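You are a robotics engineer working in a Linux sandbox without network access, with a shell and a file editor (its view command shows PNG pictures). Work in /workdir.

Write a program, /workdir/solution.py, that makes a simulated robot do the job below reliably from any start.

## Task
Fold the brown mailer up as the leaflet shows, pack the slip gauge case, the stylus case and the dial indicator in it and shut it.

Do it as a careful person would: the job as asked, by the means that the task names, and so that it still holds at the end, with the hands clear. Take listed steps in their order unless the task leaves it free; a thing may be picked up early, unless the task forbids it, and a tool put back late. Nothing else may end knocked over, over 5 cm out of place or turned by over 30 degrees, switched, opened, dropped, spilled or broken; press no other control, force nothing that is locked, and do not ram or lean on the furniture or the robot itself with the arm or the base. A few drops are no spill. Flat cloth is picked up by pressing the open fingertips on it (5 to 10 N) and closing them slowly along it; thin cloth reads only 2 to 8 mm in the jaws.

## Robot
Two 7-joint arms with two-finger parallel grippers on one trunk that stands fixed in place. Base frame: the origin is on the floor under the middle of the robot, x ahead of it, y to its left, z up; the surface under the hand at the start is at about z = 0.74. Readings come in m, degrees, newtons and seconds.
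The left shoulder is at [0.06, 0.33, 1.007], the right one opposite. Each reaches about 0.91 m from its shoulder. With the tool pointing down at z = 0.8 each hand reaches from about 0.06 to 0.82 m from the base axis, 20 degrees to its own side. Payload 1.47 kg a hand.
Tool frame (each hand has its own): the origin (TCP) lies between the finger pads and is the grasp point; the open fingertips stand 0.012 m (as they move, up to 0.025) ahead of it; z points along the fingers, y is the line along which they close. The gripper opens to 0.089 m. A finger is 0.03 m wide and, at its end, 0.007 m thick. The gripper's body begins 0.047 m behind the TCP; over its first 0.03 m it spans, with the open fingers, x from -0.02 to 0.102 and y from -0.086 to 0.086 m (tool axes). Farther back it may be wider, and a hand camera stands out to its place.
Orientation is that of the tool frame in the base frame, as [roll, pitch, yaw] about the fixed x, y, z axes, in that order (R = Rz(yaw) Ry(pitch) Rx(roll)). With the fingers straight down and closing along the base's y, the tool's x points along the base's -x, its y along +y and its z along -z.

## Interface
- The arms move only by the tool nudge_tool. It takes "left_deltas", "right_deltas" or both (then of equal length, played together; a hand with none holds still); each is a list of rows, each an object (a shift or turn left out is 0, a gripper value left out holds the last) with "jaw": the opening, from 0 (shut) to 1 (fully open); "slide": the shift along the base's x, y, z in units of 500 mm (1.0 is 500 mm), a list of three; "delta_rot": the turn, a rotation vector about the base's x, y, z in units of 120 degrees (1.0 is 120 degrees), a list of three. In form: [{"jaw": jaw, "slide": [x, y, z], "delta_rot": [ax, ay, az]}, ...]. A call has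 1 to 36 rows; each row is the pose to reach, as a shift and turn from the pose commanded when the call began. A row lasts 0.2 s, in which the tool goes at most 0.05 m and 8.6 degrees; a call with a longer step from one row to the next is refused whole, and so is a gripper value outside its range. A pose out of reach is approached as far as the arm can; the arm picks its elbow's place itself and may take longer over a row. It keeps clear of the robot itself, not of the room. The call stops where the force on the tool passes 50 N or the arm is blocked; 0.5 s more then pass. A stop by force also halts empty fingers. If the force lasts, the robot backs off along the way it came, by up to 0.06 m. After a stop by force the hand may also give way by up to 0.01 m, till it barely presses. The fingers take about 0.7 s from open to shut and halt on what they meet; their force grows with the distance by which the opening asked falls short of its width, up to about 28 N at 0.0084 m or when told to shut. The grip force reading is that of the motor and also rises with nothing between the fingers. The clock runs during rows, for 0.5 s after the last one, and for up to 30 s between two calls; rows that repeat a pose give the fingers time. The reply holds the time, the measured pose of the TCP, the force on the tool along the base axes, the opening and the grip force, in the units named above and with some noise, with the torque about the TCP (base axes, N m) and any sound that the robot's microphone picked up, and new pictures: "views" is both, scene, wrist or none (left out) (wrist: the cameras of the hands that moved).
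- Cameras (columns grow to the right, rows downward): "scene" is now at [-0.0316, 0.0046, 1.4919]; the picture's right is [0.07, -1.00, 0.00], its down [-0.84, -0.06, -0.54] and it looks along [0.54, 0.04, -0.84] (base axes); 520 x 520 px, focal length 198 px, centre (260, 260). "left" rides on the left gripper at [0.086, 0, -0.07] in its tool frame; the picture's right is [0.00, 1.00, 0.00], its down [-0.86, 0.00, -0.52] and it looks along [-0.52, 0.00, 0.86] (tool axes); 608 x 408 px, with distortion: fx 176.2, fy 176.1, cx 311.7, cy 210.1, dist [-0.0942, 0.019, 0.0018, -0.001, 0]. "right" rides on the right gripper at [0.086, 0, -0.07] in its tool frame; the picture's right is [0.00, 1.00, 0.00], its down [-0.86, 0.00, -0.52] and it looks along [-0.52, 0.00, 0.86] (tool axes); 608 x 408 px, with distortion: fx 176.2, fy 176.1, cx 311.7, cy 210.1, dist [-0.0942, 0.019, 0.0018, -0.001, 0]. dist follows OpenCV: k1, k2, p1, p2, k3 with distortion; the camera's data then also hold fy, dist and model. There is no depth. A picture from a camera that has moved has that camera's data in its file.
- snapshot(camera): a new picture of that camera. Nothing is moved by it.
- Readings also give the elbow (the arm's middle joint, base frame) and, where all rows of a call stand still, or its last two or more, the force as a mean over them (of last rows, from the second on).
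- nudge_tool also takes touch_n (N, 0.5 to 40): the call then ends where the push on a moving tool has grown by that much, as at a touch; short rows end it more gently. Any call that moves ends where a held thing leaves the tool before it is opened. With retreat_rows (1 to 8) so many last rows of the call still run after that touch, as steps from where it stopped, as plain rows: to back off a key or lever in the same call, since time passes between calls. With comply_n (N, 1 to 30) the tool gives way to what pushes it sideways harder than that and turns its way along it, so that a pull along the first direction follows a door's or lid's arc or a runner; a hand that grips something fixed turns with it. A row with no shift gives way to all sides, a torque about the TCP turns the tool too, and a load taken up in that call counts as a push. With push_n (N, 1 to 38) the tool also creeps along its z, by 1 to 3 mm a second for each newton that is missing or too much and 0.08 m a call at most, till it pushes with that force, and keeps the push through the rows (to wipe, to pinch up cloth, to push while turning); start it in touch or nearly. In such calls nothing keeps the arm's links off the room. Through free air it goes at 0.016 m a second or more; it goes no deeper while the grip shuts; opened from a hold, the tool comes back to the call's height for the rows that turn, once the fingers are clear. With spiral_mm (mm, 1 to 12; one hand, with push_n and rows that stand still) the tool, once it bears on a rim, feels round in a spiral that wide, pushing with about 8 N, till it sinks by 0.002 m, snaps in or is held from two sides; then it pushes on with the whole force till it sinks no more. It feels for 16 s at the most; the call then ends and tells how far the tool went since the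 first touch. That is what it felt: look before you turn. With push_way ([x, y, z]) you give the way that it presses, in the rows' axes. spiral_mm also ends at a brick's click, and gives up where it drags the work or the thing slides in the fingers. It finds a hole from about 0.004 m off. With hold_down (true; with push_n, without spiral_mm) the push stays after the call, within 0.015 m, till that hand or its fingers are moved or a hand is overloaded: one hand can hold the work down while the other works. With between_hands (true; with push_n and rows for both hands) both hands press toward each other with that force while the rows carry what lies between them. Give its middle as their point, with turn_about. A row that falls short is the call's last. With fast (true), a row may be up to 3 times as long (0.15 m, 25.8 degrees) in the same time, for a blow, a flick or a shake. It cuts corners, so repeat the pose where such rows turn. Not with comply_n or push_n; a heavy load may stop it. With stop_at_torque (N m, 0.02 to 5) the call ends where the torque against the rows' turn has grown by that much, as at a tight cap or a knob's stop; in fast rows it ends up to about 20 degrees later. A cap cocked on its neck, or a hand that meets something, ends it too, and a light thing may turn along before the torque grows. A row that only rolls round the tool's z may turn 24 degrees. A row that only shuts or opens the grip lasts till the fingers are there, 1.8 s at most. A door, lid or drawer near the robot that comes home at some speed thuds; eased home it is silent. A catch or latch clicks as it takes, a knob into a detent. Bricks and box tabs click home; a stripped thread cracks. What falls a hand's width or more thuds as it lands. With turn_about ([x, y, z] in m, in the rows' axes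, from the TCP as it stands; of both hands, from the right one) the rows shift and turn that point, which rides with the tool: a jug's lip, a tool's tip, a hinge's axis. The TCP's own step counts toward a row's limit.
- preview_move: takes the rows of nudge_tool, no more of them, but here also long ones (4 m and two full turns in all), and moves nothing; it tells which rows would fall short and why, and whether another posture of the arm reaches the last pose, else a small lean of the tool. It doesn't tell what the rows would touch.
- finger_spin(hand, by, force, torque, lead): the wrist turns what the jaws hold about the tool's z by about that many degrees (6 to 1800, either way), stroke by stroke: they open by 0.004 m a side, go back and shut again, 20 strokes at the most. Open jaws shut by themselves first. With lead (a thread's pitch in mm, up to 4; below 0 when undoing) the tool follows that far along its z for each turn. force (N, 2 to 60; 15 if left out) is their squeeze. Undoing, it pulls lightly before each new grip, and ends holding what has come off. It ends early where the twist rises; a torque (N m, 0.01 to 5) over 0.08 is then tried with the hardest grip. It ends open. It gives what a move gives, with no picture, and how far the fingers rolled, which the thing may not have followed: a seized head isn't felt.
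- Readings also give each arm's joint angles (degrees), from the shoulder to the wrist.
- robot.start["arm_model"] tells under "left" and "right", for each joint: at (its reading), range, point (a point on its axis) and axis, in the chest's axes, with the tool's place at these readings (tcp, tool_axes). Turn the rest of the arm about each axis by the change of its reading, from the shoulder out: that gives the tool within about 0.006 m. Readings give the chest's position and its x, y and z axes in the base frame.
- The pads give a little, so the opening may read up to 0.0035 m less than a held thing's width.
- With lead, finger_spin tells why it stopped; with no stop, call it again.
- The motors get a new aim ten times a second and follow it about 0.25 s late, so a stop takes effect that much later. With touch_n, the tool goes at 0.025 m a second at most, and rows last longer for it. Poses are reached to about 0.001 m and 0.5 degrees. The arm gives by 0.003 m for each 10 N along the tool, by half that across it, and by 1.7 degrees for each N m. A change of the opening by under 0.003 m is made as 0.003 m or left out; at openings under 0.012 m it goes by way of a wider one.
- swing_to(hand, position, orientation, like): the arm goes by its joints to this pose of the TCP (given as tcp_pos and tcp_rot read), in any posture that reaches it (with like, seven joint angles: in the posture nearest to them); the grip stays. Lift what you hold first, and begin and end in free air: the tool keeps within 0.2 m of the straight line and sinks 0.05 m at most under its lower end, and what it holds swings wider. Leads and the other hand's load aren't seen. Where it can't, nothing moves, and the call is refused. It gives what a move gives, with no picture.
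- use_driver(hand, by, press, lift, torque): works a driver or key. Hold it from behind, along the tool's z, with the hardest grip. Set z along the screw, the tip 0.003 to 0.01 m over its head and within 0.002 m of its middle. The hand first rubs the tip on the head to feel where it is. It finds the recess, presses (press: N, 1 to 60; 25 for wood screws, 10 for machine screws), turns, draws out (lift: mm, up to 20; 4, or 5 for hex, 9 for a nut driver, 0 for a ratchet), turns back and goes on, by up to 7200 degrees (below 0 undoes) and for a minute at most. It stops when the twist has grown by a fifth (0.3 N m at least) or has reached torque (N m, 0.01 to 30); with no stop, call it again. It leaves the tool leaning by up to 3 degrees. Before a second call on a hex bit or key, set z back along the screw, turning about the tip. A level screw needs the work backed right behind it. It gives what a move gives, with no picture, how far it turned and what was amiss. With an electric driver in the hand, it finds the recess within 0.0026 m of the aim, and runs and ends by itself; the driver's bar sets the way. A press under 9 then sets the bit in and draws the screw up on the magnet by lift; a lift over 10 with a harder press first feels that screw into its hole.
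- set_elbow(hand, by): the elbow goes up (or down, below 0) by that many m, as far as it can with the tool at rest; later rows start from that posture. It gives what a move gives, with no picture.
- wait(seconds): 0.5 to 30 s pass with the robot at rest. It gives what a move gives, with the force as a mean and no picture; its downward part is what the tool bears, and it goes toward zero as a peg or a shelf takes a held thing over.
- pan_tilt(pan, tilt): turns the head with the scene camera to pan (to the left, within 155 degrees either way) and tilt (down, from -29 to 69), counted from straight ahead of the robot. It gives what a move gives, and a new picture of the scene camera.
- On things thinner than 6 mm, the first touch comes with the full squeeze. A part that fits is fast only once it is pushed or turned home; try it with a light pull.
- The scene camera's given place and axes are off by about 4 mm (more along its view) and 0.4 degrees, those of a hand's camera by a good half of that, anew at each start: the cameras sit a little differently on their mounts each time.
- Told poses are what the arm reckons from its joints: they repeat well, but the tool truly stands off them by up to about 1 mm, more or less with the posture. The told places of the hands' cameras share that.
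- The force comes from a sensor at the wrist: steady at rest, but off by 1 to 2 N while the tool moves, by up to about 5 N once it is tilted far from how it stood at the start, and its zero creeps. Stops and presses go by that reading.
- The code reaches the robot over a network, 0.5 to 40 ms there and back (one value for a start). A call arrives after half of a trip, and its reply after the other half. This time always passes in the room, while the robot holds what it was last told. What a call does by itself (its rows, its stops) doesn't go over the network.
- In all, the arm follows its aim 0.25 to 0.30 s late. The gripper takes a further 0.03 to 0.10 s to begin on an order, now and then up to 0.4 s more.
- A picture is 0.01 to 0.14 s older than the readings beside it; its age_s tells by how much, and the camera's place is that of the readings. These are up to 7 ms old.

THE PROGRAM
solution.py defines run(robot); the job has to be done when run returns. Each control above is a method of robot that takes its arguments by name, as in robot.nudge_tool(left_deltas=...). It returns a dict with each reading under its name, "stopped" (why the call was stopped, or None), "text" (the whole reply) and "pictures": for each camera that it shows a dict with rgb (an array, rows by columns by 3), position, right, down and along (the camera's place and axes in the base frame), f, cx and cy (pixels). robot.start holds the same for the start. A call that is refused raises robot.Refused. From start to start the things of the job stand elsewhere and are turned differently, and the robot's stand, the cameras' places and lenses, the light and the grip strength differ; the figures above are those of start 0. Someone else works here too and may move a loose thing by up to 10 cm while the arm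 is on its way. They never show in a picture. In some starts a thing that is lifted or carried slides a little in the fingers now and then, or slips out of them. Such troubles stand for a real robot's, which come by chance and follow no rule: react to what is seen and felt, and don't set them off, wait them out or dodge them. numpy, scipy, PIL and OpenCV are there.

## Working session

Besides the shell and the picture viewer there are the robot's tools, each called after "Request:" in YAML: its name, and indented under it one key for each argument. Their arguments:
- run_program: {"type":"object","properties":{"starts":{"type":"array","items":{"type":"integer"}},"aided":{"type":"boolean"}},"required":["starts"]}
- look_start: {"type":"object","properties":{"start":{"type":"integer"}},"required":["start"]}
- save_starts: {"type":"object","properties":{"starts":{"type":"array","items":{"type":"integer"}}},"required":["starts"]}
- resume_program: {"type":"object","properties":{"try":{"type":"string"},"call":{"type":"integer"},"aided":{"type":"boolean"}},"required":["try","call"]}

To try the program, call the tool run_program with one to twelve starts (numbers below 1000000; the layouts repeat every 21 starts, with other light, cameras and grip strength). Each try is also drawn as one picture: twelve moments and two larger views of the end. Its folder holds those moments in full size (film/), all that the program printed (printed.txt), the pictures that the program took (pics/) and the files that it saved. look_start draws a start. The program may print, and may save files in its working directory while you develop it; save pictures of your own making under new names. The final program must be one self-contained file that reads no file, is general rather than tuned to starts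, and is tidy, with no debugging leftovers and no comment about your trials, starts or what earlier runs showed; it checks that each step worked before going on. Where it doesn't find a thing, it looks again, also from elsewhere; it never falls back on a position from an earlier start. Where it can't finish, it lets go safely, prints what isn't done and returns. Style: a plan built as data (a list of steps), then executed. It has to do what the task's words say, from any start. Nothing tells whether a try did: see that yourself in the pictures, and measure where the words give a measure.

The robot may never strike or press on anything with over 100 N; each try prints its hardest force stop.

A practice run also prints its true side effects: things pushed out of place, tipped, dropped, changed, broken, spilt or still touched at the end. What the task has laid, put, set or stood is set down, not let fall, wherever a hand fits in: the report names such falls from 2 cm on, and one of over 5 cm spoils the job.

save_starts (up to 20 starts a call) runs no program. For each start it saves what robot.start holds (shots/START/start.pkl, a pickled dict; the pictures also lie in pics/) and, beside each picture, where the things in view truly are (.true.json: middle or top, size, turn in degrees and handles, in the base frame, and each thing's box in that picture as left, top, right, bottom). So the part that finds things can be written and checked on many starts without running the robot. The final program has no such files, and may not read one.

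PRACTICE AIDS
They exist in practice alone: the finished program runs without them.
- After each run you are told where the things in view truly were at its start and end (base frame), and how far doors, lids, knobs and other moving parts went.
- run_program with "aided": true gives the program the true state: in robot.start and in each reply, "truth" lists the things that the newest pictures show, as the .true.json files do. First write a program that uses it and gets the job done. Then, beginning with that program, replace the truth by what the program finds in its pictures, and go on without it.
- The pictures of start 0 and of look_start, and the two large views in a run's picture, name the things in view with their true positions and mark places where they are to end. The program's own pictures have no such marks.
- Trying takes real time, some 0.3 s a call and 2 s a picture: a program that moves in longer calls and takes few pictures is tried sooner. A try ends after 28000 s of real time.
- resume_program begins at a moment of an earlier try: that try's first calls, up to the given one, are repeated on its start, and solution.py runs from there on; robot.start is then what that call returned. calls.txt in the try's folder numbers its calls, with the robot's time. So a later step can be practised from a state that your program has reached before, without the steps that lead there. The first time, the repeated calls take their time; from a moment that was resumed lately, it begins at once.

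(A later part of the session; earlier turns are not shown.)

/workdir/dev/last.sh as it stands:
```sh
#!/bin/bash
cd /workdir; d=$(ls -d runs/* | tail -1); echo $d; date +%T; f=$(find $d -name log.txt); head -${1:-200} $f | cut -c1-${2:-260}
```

View /tmp/a.png

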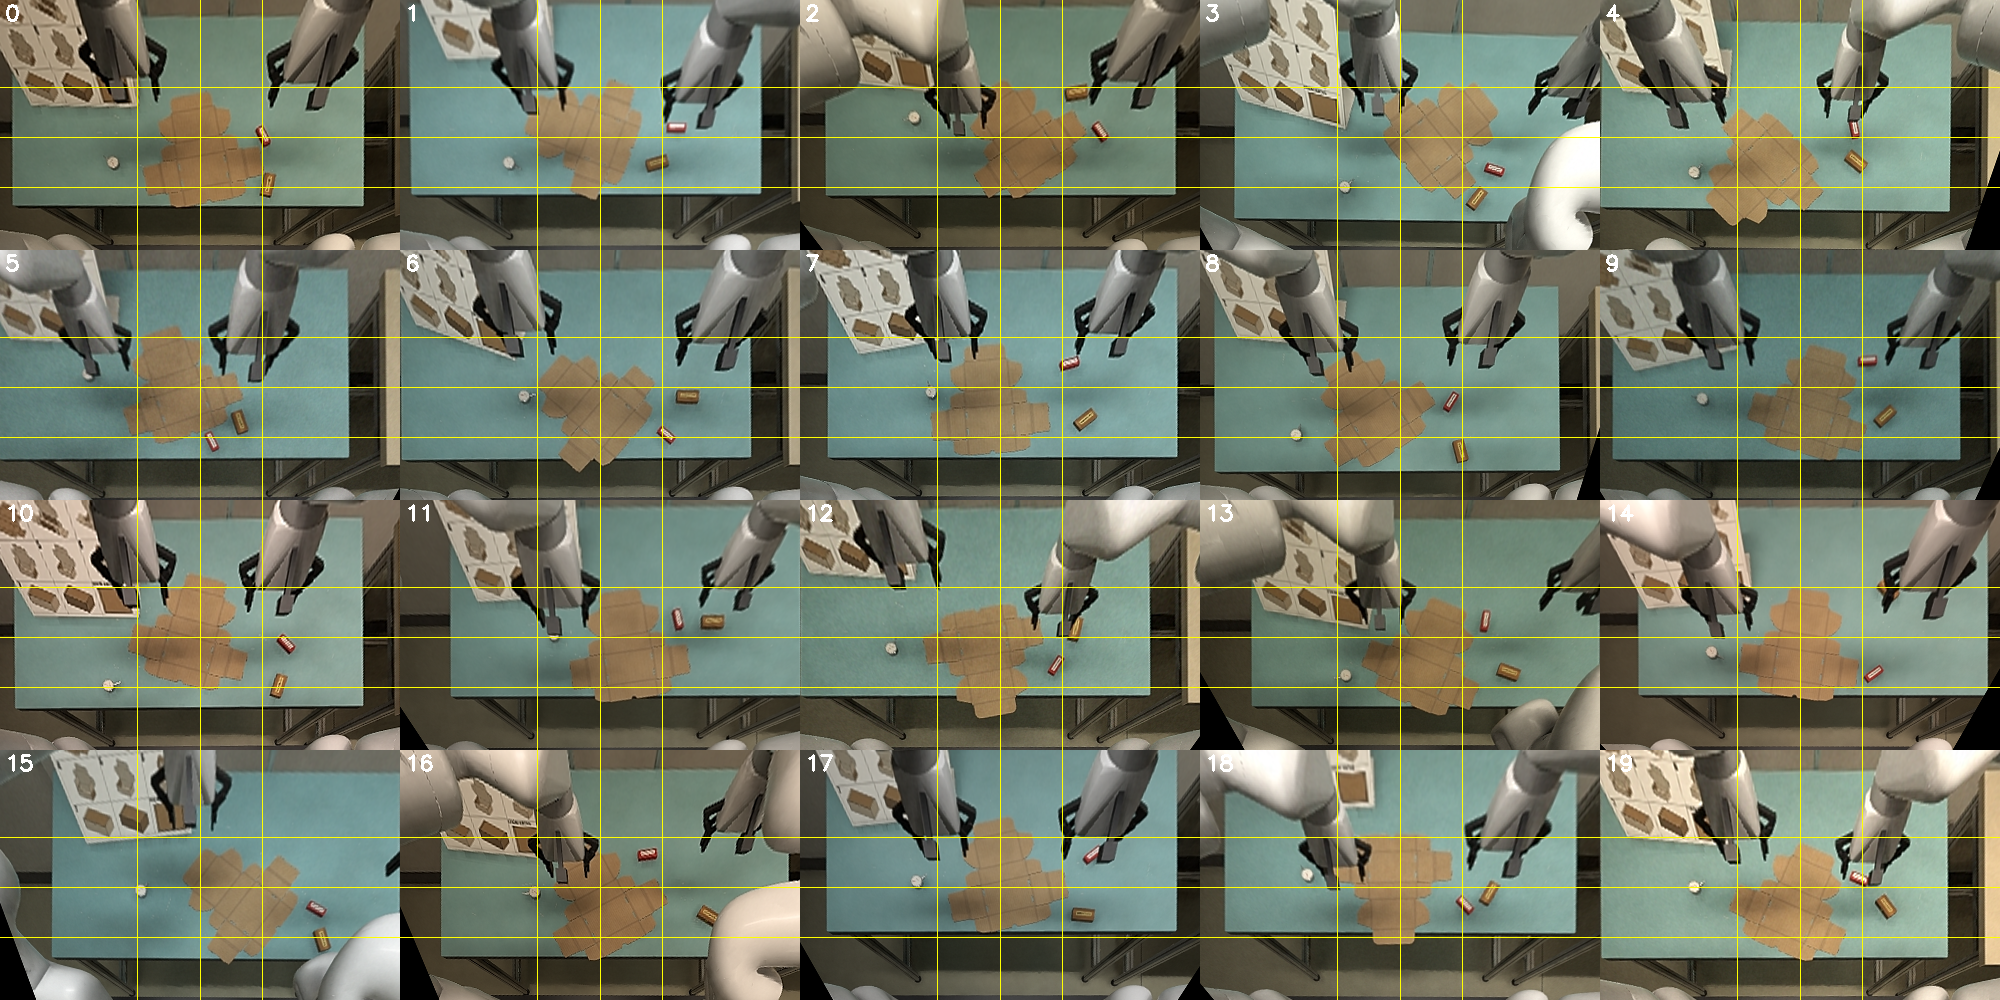

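View /tmp/b.png

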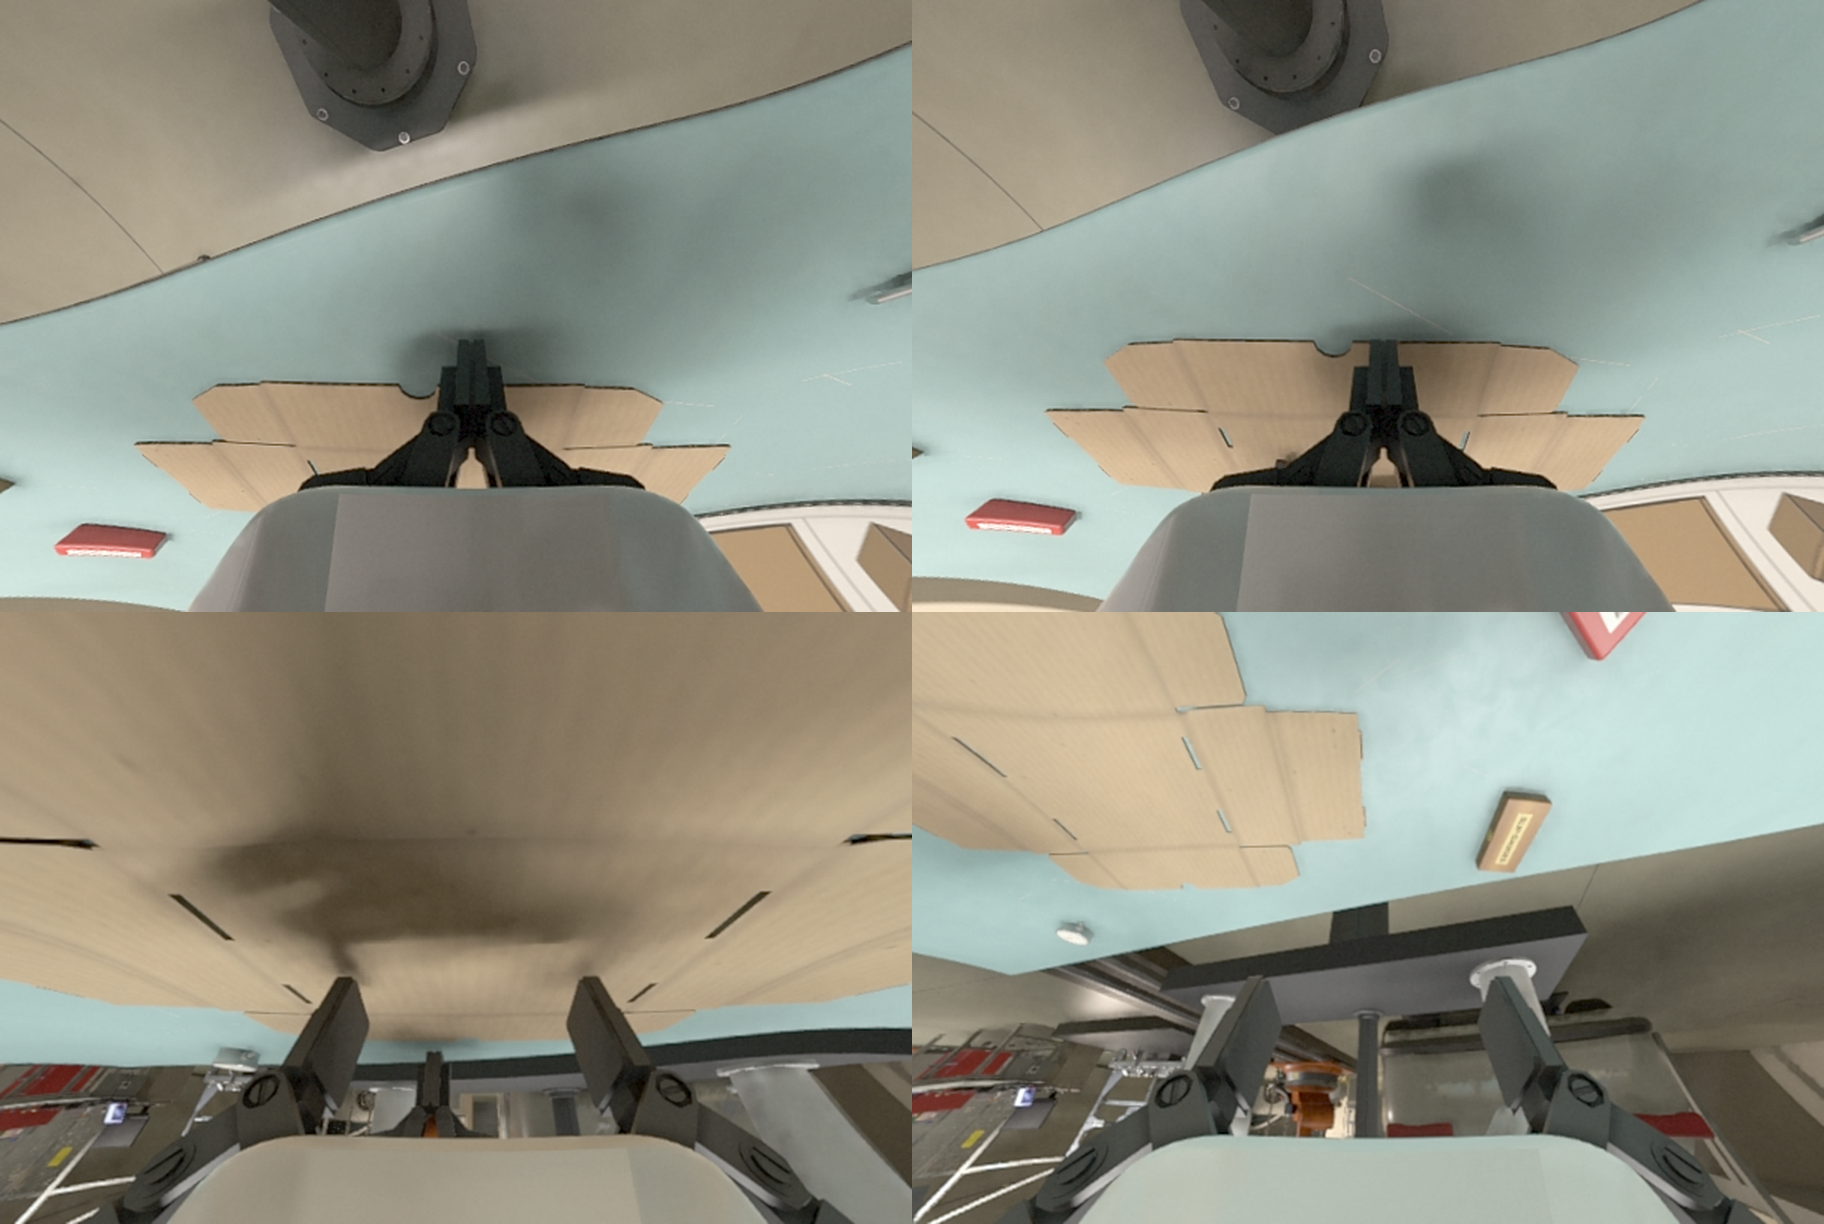

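```bash
cd /workdir/dev; cat > core.py <<'EOF'
import numpy as np
import cv2
from scipy.spatial.transform import Rotation

HANDS = ('left', 'right')
SIDE = {'left': -1, 'right': 1}
OTHER = {'left': 'right', 'right': 'left'}
FULL = 88.8
UP = np.array([0., 0., 1.])


def unit(v):
    v = np.asarray(v, float)
    return v / np.linalg.norm(v)


def sin(a):
    return np.sin(np.radians(a))


def cos(a):
    return np.cos(np.radians(a))


def turn(axis, angle):
    return Rotation.from_rotvec(unit(axis) * np.radians(angle)).as_matrix()


def aim(along, camera):
    z = unit(along)
    x = unit(np.asarray(camera, float) - z * (z @ np.asarray(camera, float)))
    return np.stack([x, np.cross(z, x), z], 1)


def from_side(s, lean):
    return aim([-s * sin(lean), 0, -cos(lean)], [-s * cos(lean), 0, sin(lean)])


def from_front(lean):
    return aim([0, sin(lean), -cos(lean)], [0, -cos(lean), -sin(lean)])


def tips_ahead(opening):
    return np.sqrt(55.0 ** 2 - (opening / 2 - 9) ** 2) - 29.9


class Arms:
    def __init__(self, robot):
        self.robot = robot
        self.last = robot.start
        self.goal = {h: self.pose(h) for h in HANDS}
        self.pictures = dict(robot.start.get('pictures') or {})
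        self.sounds = []

    def pose(self, hand):
        return (np.array(self.last[hand + '_tcp_pos']) * 1000,
                Rotation.from_euler('xyz', self.last[hand + '_tcp_rot'], degrees=True).as_matrix())

    def force(self, hand):
        return np.array(self.last[hand + '_contact_force'])

    def opening(self, hand):
        return self.last[hand + '_gripper_width'] * 1000

    def move(self, paths, step=40., views='none', **options):
        rows = {h: [] for h in paths}
        at = {h: self.goal[h] for h in paths}
        for points in zip(*paths.values()):
            legs = {}
            for h, (p, R, jaw) in zip(paths, points):
                p = at[h][0] if p is None else p
                R = at[h][1] if R is None else R
                legs[h] = (p, R, jaw, Rotation.from_matrix(R @ at[h][1].T).as_rotvec())
            n = max(1, *(int(np.ceil(max(np.linalg.norm(p - at[h][0]) / step, np.degrees(np.linalg.norm(v)) / 8.3)))
                         for h, (p, R, jaw, v) in legs.items()))
            for h, (p, R, jaw, v) in legs.items():
                rows[h] += [(at[h][0] + (p - at[h][0]) * k / n,
                             Rotation.from_rotvec(v * k / n).as_matrix() @ at[h][1], jaw) for k in range(1, n + 1)]
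                at[h] = (p, R)
        count = len(next(iter(rows.values())))
        for first in range(0, count, 36):
            deltas = {}
            for h in paths:
                p0, R0 = self.goal[h]
                deltas[h + '_deltas'] = [
                    {'slide': ((p - p0) / 500).tolist(),
                     'delta_rot': (np.degrees(Rotation.from_matrix(R @ R0.T).as_rotvec()) / 120).tolist(),
                     **({} if jaw is None else {'jaw': float(np.clip(jaw / FULL, 0, 1))})}
                    for p, R, jaw in rows[h][first:first + 36]]
            self.last = self.robot.nudge_tool(views=views if first + 36 >= count else 'none', **deltas, **options)
            self.pictures.update(self.last.get('pictures') or {})
            arrived = not self.last['stopped']
            for h in paths:
                self.goal[h] = rows[h][first:first + 36][-1][:2]
                p, R = self.pose(h)
                miss = np.linalg.norm(p - self.goal[h][0])
                twist = np.degrees(Rotation.from_matrix(R @ self.goal[h][1].T).magnitude())
                free = np.linalg.norm(self.force(h)) < 1.5
                if self.last['stopped'] or 'push_n' in options or miss > 8 or twist > 5 or (free and (miss > 1.3 or twist > 0.8)):
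                    if not self.last['stopped'] and 'push_n' not in options and (miss > 8 or twist > 5):
                        arrived = False
                        print('SHORT', h, np.round(p - self.goal[h][0], 1), round(twist, 1), self.last[h + '_joint angles'])
                    self.goal[h] = (p, R)
            if self.last['stopped'] and 'as much' not in self.last['stopped']:
                print('STOPPED', self.last['stopped'])
            if not arrived:
                return False
        return True
EOF
cat > aid.py <<'EOF'

import time
np.set_printoptions(precision=4, suppress=True, linewidth=200)
_LOG=open('log.txt','w'); _T0=time.time()
def print(*a,**k):
    _LOG.write(' '.join(str(x) for x in a)+'\n'); _LOG.flush()
PARTS={'back wall':(0,94.2),'front wall':(0,-94),'left back ear':(-122.5,92.6),'left front ear':(-122.5,-92.6),'right back ear':(122.5,92.6),'right front ear':(122.5,-92.6),'left inner wall':(-202,0),'right inner wall':(202,0),'left lid wing':(-111.4,187.3),'right lid wing':(111.4,187.3),'left outer wall':(-131,0),'right outer wall':(131,0),'left wall top':(-166.8,0),'right wall top':(166.8,0),'lid':(0,186.6),'tuck flap':(0,275.3),'':(0,0)}
PIV={'back wall':(0,61.5),'front wall':(0,-61.5),'left outer wall':(-98.3,0),'right outer wall':(98.3,0)}
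def things(rep):
    t=rep.get('truth') or []
    return {x['name']:x for x in t}
def true_frame(rep):
    th=things(rep); A=[];B=[]
    m=th['brown mailer']
    flat=all(abs(t.get('now',0))<2 for t in th.values())
    for n,c in PARTS.items():
        k=('brown mailer '+n).strip()
        if k in th and (flat or n=='' or ('wall' in n and n.split()[0] in('left','right') and abs(th[k]['centre'][2]-m['centre'][2])<0.002)): A.append(c); B.append(th[k]['centre'][:2])
        if k in th and n in PIV: A.append(PIV[n]); B.append(th[k]['pivot'][:2])
    A=np.array(A,float);B=np.array(B)*1000; a=A-A.mean(0); c=B-B.mean(0)
    w=3e4; y0=np.radians(m['yaw'])
    y=np.arctan2((a[:,0]*c[:,1]-a[:,1]*c[:,0]).sum()+w*np.sin(y0)*0.2,(a*c).sum()+w*np.cos(y0)*0.2); R=turn(UP,np.degrees(y))[:2,:2]
    return np.array([*(B.mean(0)-R@A.mean(0)),740.]),np.degrees(y)
def notes(rep):
    return ' '.join(l for l in rep['text'].split('\n') if not l.startswith(('left_','right_','chest','head','t:','left joints','right joints','stopped in','stops so')))
def st(j,tag,q=False):
    a=j.arms; rep=a.last; th=things(rep); m=th.get('brown mailer',{})
    ab=lambda n:''.join(w[0] for w in n.split()[2:]) if 'lid'!=n[13:] else 'lid'
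    f=lambda v,d=0:','.join(f'{x:.{d}f}' for x in v)
    out=[f"{h[0].upper()}({f(j.tip(h),1)}) F({f(j.M.T@a.force(h),1)}) w{a.opening(h):.0f}"+(f" q[{f(rep[h+'_joint angles'])}]" if q else '') for h in HANDS]
    box=f"B({f(j.M.T@(np.array(m['centre'])*1000-j.o))}) y{m['yaw']:.0f} t{m['tilt']}" if m else ''
    print(f"{tag} t{rep['t']:.0f}",*out,box,' '.join(f"{ab(n)}={t['now']:.0f}" for n,t in sorted(th.items()) if 'now' in t and abs(t['now'])>1.4),notes(rep))
def tang(j,name): return things(j.arms.last).get('brown mailer '+name,{}).get('now',np.nan)
EOF
cat > job.py <<'EOF'

HALF_X, HALF_Y, WALL = 98.3, 61.5, 65.0
AXIS_Z = 1.5


class Job:
    def __init__(self, robot):
        self.robot = robot
        self.arms = Arms(robot)
        self.set_frame(*true_frame(robot.start))

    def set_frame(self, origin, yaw):
        self.o, self.yaw, self.M = np.array(origin, float), yaw, turn(UP, yaw)

    def locate(self):
        self.set_frame(*true_frame(self.arms.last))

    def at(self, tip, R, opening=0., jaw=True):
        R = self.M @ R
        return (self.o + self.M @ np.asarray(tip, float) - R[:, 2] * tips_ahead(opening), R, opening if jaw else None)

    def against(self, point, push, R):
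        push = unit(push)
        return self.at(np.asarray(point, float) - push * (15 * abs(push @ R[:, 0]) + 4 * abs(push @ R[:, 1])), R)

    def tip(self, hand):
        p, R = self.arms.pose(hand)
        return self.M.T @ (p + R[:, 2] * tips_ahead(self.arms.opening(hand)) - self.o)

    def shifted(self, hand, by, jaw=None):
        return (self.arms.goal[hand][0] + self.M @ np.asarray(by, float), None, jaw)

    def go(self, hand, *points, **options):
        return self.arms.move({hand: points}, **options)

    def both(self, left, right, **options):
        return self.arms.move({'left': left, 'right': right}, **options)

    def press(self, hand, force, way=(0, 0, -1), rows=5, **options):
        return self.go(hand, *[(None, None, None)] * rows, push_n=force, push_way=(self.M @ unit(way)).tolist(), **options)

    def hold_floor(self, hand, spot, R, opening=0., force=22):
        low = 3 + 15 * abs(R[2, 0])
        self.go(hand, self.at([*spot, low + 40], R, opening), self.at([*spot, low + 3], R, opening))
        self.go(hand, self.at([*spot, low - 5], R, opening), touch_n=3, step=1.2)
        self.press(hand, force, hold_down=True)

    def prise(self, hand, edge, inward, hinge_y, R, force, angle, stages):
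        """Lift a flat flap by friction on its cut edge."""
        edge, inward = np.array([*edge, 0.4]), unit([*inward, 0])
        s = np.sign(edge[1] - hinge_y)
        radius = abs(edge[1] - hinge_y)
        self.go(hand, self.at(edge - inward * 23 + 25 * UP, R), self.at(edge - inward * 21 + 2 * UP, R))
        self.go(hand, self.at(edge - inward * 19, R), step=2)
        self.go(hand, self.at(edge - inward * 8, R), touch_n=2, step=1.2); st(self, 'edge')
        self.press(hand, force, inward); st(self, 'push')
        arc = lambda a: np.array([0, s * radius * cos(a), radius * sin(a)])
        marks = np.linspace(0, angle, stages + 1)
        for a0, a1 in zip(marks, marks[1:]):
            way = turn([s, 0, 0], a0) @ inward
            self.go(hand, *[self.shifted(hand, arc(a) - arc(a0)) for a in np.linspace(a0, a1, 5)[1:]],
                    push_n=force, push_way=(self.M @ way).tolist()); st(self, 'arc')
        self.go(hand, *[self.shifted(hand, arc(a) - arc(angle)) for a in np.linspace(angle, angle * 0.6, 4)[1:]], push_n=force / 2, push_way=(self.M @ way).tolist()); st(self, 'back')
        self.go(hand, self.shifted(hand, [0, s * 12, 12])); st(self, 'off')

    def slide_to(self, origin, yaw):
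        R = from_front(0)
        self.both([self.at([0, 0, 80], R, FULL)], [(np.array([450., -300, 950]), turn(UP, -90) @ from_side(1, 0), 0)])
        self.hold_floor('left', (0, 0), R, FULL, 15)
        p0, R0 = self.arms.goal['left']
        D = turn(UP, yaw - self.yaw)
        self.go('left', (np.array(origin) + D @ (p0 - self.o), D @ R0, None), step=15, push_n=15, push_way=[0, 0, -1])
        self.go('left', self.shifted('left', [0, 0, 40]), views='wrist')
        self.locate(); st(self, 'slid'); print(self.o, self.yaw)

    def back_wall(self):
        R = aim([0, 0, -1], [0.32, 0.95, 0])
        self.both([self.at([-10, -20, 50], from_front(32), 0)], [self.at([126, 250, 60], R)]); st(self, 'ready', True)
        self.hold_floor('left', (-10, -20), from_front(32)); st(self, 'hold')
        self.locate()
        self.prise('right', (118, 226.5), (-0.32, -0.95), HALF_Y, R, 5.5, 52, 4)
        R = from_side(1, 68)
        self.go('right', self.at([230, 230, 130], from_side(1, 20)), self.at([190, 205, 60], R), self.at([170, 205, 17], R), views='wrist'); st(self, 'side', True)
        def spot(a, r=140):
            return [122, HALF_Y + r * cos(a), AXIS_Z + r * sin(a)]
        self.go('right', self.at([122, 200, 17], R), *[self.at(spot(a), R) for a in range(14, 100, 7)], step=20); st(self, 'swept', True)
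        for end in (100, 108, 114):
            self.go('right', *[self.at(spot(a), R) for a in np.linspace(end - 40, end, 7)], step=20); st(self, f'over{end}')
            self.go('right', *[self.at(spot(a), R) for a in np.linspace(end, end - 45, 5)], step=30); st(self, 'rel')
        self.go('right', self.at([200, 130, 140], R), views='both')
EOF
cat > e3.py <<'EOF'
def run(robot):
    j=Job(robot)
    j.slide_to([470,0,740],-90)
    j.back_wall()
EOF
cat > mk.sh <<'EOF'
#!/bin/bash
cd /workdir/dev; cat core.py aid.py job.py $1 > ../solution.py; python3 -m py_compile ../solution.py && rm -rf ../__pycache__; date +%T
EOF
chmod +x mk.sh; ./mk.sh e3.py
```

```text
08:48:06
```

Request:
run_program:
  starts: [10]
  aided: true

```text
start 10: the program ran to its end; ended at 53 s after 29 calls; force stops 0; side effects: gauge mailer is still touched; picture: runs/010_start10/film.png
truly, at the start (base frame, m): brown mailer middle [0.538, 0.05, 0.741], turned -105.0 degrees; slip gauge case middle [0.395, -0.307, 0.749], turned 161.0 degrees; brown mailer inside top [0.542, 0.049, 0.743], turned -105.0 degrees; stylus case middle [0.561, -0.338, 0.748], turned 43.0 degrees; dial indicator middle [0.404, 0.35, 0.748], turned 21.0 degrees; brown mailer right inner wall middle [0.485, -0.145, 0.741], turned to 0.0 degrees (shut 90.0, open 0.0); brown mailer right wall top middle [0.494, -0.111, 0.741], turned to 0.0 degrees (shut 90.0, open 0.0); brown mailer front wall middle [0.447, 0.075, 0.741], turned to 0.0 degrees (shut 90.0, open 0.0); brown mailer left front ear middle [0.48, 0.193, 0.741], turned to -0.0 degrees (shut 90.0, open 0.0); brown mailer right outer wall middle [0.504, -0.076, 0.741], turned to 0.0 degrees (shut 90.0, open 0.0); brown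 mailer right front ear middle [0.416, -0.044, 0.741], turned to -0.0 degrees (shut 90.0, open 0.0); brown mailer left outer wall middle [0.572, 0.177, 0.741], turned to 0.0 degrees (shut 90.0, open 0.0); brown mailer left wall top middle [0.581, 0.211, 0.741], turned to 0.0 degrees (shut 90.0, open 0.0); brown mailer right back ear middle [0.595, -0.092, 0.741], turned to 0.0 degrees (shut 90.0, open 0.0); brown mailer left inner wall middle [0.59, 0.246, 0.741], turned to 0.0 degrees (shut 90.0, open 0.0); brown mailer back wall middle [0.629, 0.026, 0.741], turned to -0.0 degrees (shut 90.0, open 0.0)
truly, at the end (base frame, m): brown mailer middle [0.484, 0.014, 0.741], turned -97.0 degrees; slip gauge case middle [0.395, -0.307, 0.749], turned 161.0 degrees; brown mailer inside top [0.488, 0.014, 0.743], turned -97.0 degrees; stylus case middle [0.561, -0.338, 0.748], turned 43.0 degrees; dial indicator middle [0.404, 0.35, 0.748], turned 21.0 degrees; brown mailer front wall middle [0.392, 0.026, 0.742], turned to 0.3 degrees (shut 90.0, open 0.0); brown mailer left outer wall middle [0.501, 0.144, 0.742], turned to 0.0 degrees (shut 90.0, open 0.0); brown mailer back wall middle [0.578, 0.002, 0.742], turned to 0.0 degrees (shut 90.0, open 0.0); brown mailer left front ear middle [0.408, 0.148, 0.742], turned to 0.2 degrees (shut 90.0, open 0.0); brown mailer right outer wall middle [0.468, -0.116, 0.742], turned to 0.1 degrees (shut 90.0, open 0.0); brown mailer right front ear middle [0.377, -0.095, 0.742], turned to 0.4 degrees (shut 90.0, open 0.0); brown mailer left wall top middle [0.506, 0.18, 0.742], turned to 0.0 degrees (shut 90.0, open 0.0); brown mailer left back ear middle [0.592, 0.124, 0.742], turned to 0.3 degrees (shut 90.0, open 0.0); brown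 mailer right back ear middle [0.561, -0.119, 0.742], turned to 0.3 degrees (shut 90.0, open 0.0); brown mailer right wall top middle [0.463, -0.151, 0.742], turned to -0.0 degrees (shut 90.0, open 0.0); brown mailer right lid wing middle [0.656, -0.12, 0.742], turned to 0.0 degrees (shut 90.0, open 0.0)
truly, parts that move: brown mailer right inner wall turns from 90 (shut) to 0 (open) degrees: 0 at the start, 0 to 0 on the way, -0 at the end; brown mailer right wall top turns from 90 (shut) to 0 (open) degrees: 0 at the start, -0.1 to 0 on the way, -0 at the end; brown mailer front wall turns from 90 (shut) to 0 (open) degrees: 0 at the start, 0 to 0.3 on the way, 0.3 at the end; brown mailer left front ear turns from 90 (shut) to 0 (open) degrees: -0 at the start, -0 to 0.2 on the way, 0.2 at the end; brown mailer right outer wall turns from 90 (shut) to 0 (open) degrees: 0 at the start, 0 to 0.1 on the way, 0.1 at the end; brown mailer right front ear turns from 90 (shut) to 0 (open) degrees: -0 at the start, -0 to 0.4 on the way, 0.4 at the end; brown mailer left outer wall turns from 90 (shut) to 0 (open) degrees: 0 at the start, 0 to 0.2 on the way, 0 at the end; brown mailer left wall top turns from 90 (shut) to 0 (open) degrees: 0 at the start, 0 to 0 on the way, 0 at the end
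```

```bash
/workdir/dev/last.sh 80 300
```

```text
runs/010_start10
08:51:54
STOPPED stopped in row 1 (left hand): the held thing left the tool; the commanded pose is now the measured one
slid t10 L(16.7,-11.7,32.0) F(0.1,-0.2,0.0) w89 R(316.7,6.6,185.3) F(-0.2,-0.0,0.1) w0 B(0,-0,2) y-97 t0  
[483.4669  15.2117 740.    ] -97.30070103778515
ready t14 L(-10.5,-20.0,49.7) F(0.6,0.2,-0.2) w0 q[87,18,-52,140,-58,3,-89] R(126.5,250.1,60.1) F(-0.0,0.1,0.3) w0 q[38,60,-43,61,38,72,26] B(0,-0,2) y-97 t0  
hold t18 L(-9.7,-19.5,10.4) F(-4.0,-6.9,22.6) w0 R(126.0,249.2,60.2) F(-0.1,-0.2,0.1) w0 B(0,1,1) y-97 t0  
edge t21 L(-9.8,-19.6,10.4) F(-3.8,-6.6,22.7) w0 R(124.2,243.2,0.9) F(0.0,1.3,0.3) w0 B(0,0,1) y-97 t0  
push t22 L(-9.8,-19.6,10.4) F(-3.9,-6.6,22.7) w0 R(124.2,243.3,1.7) F(1.1,5.6,0.0) w0 B(0,0,1) y-97 t0  
arc t24 L(-9.8,-19.6,10.4) F(-4.0,-6.7,22.5) w0 R(124.4,238.6,37.7) F(0.4,3.4,-0.5) w0 B(0,0,1) y-97 t0 bw=8 lid=6 rlw=4 
arc t25 L(-9.7,-19.5,10.4) F(-3.8,-5.9,21.8) w0 R(123.1,224.1,72.0) F(-0.1,0.3,-0.2) w0 B(0,0,1) y-97 t0  
arc t27 L(-9.7,-19.5,10.4) F(-3.6,-6.0,22.3) w0 R(119.8,195.0,100.3) F(-0.2,0.2,-0.1) w0 B(0,0,1) y-97 t0  
arc t28 L(-9.7,-19.4,10.4) F(-3.7,-6.0,22.4) w0 R(116.5,160.3,119.6) F(-0.1,0.1,0.0) w0 B(0,0,1) y-97 t0  
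back t29 L(-9.6,-19.4,10.4) F(-3.3,-6.2,22.2) w0 R(114.5,197.5,72.4) F(-0.0,0.2,0.0) w0 B(0,0,1) y-97 t0  
off t30 L(-9.6,-19.4,10.4) F(-3.4,-5.7,21.8) w0 R(114.8,208.9,84.3) F(0.1,0.0,0.1) w0 B(0,0,1) y-97 t0  
side t35 L(-9.5,-19.2,10.5) F(-2.7,-4.8,21.9) w0 q[91,32,-56,139,-53,-8,-87] R(170.1,204.0,16.7) F(0.6,-0.1,0.0) w0 q[-6,53,-2,90,77,74,-141] B(0,0,1) y-97 t0  
swept t39 L(-9.4,-19.1,10.5) F(-2.7,-4.5,21.7) w0 q[91,32,-56,139,-53,-8,-87] R(122.0,41.0,140.2) F(0.6,0.3,0.0) w0 q[-3,14,3,132,82,67,-143] B(0,0,1) y-97 t0  
over100 t42 L(-9.5,-18.9,10.4) F(-2.5,-4.1,21.5) w0 R(122.2,36.2,139.4) F(0.7,0.3,0.2) w0 B(0,0,1) y-97 t0  
rel t44 L(-9.5,-18.9,10.4) F(-2.6,-4.6,21.8) w0 R(122.8,141.3,115.8) F(0.7,0.2,-0.1) w0 B(0,0,1) y-97 t0  
over108 t46 L(-9.4,-18.9,10.4) F(-2.6,-4.2,21.7) w0 R(122.5,17.3,134.5) F(0.6,0.3,-0.2) w0 B(0,0,1) y-97 t0  
rel t48 L(-9.4,-18.8,10.4) F(-2.4,-4.1,21.2) w0 R(122.6,125.0,125.9) F(0.7,0.4,-0.2) w0 B(0,0,1) y-97 t0  
over114 t50 L(-9.4,-18.8,10.4) F(-2.6,-3.9,21.4) w0 R(121.9,3.5,129.2) F(0.6,0.3,0.0) w0 B(1,0,1) y-97 t0  
rel t52 L(-9.4,-18.8,10.4) F(-2.4,-4.1,21.5) w0 R(122.7,111.7,132.2) F(0.7,0.1,-0.1) w0 B(1,0,1) y-97 t0  
```

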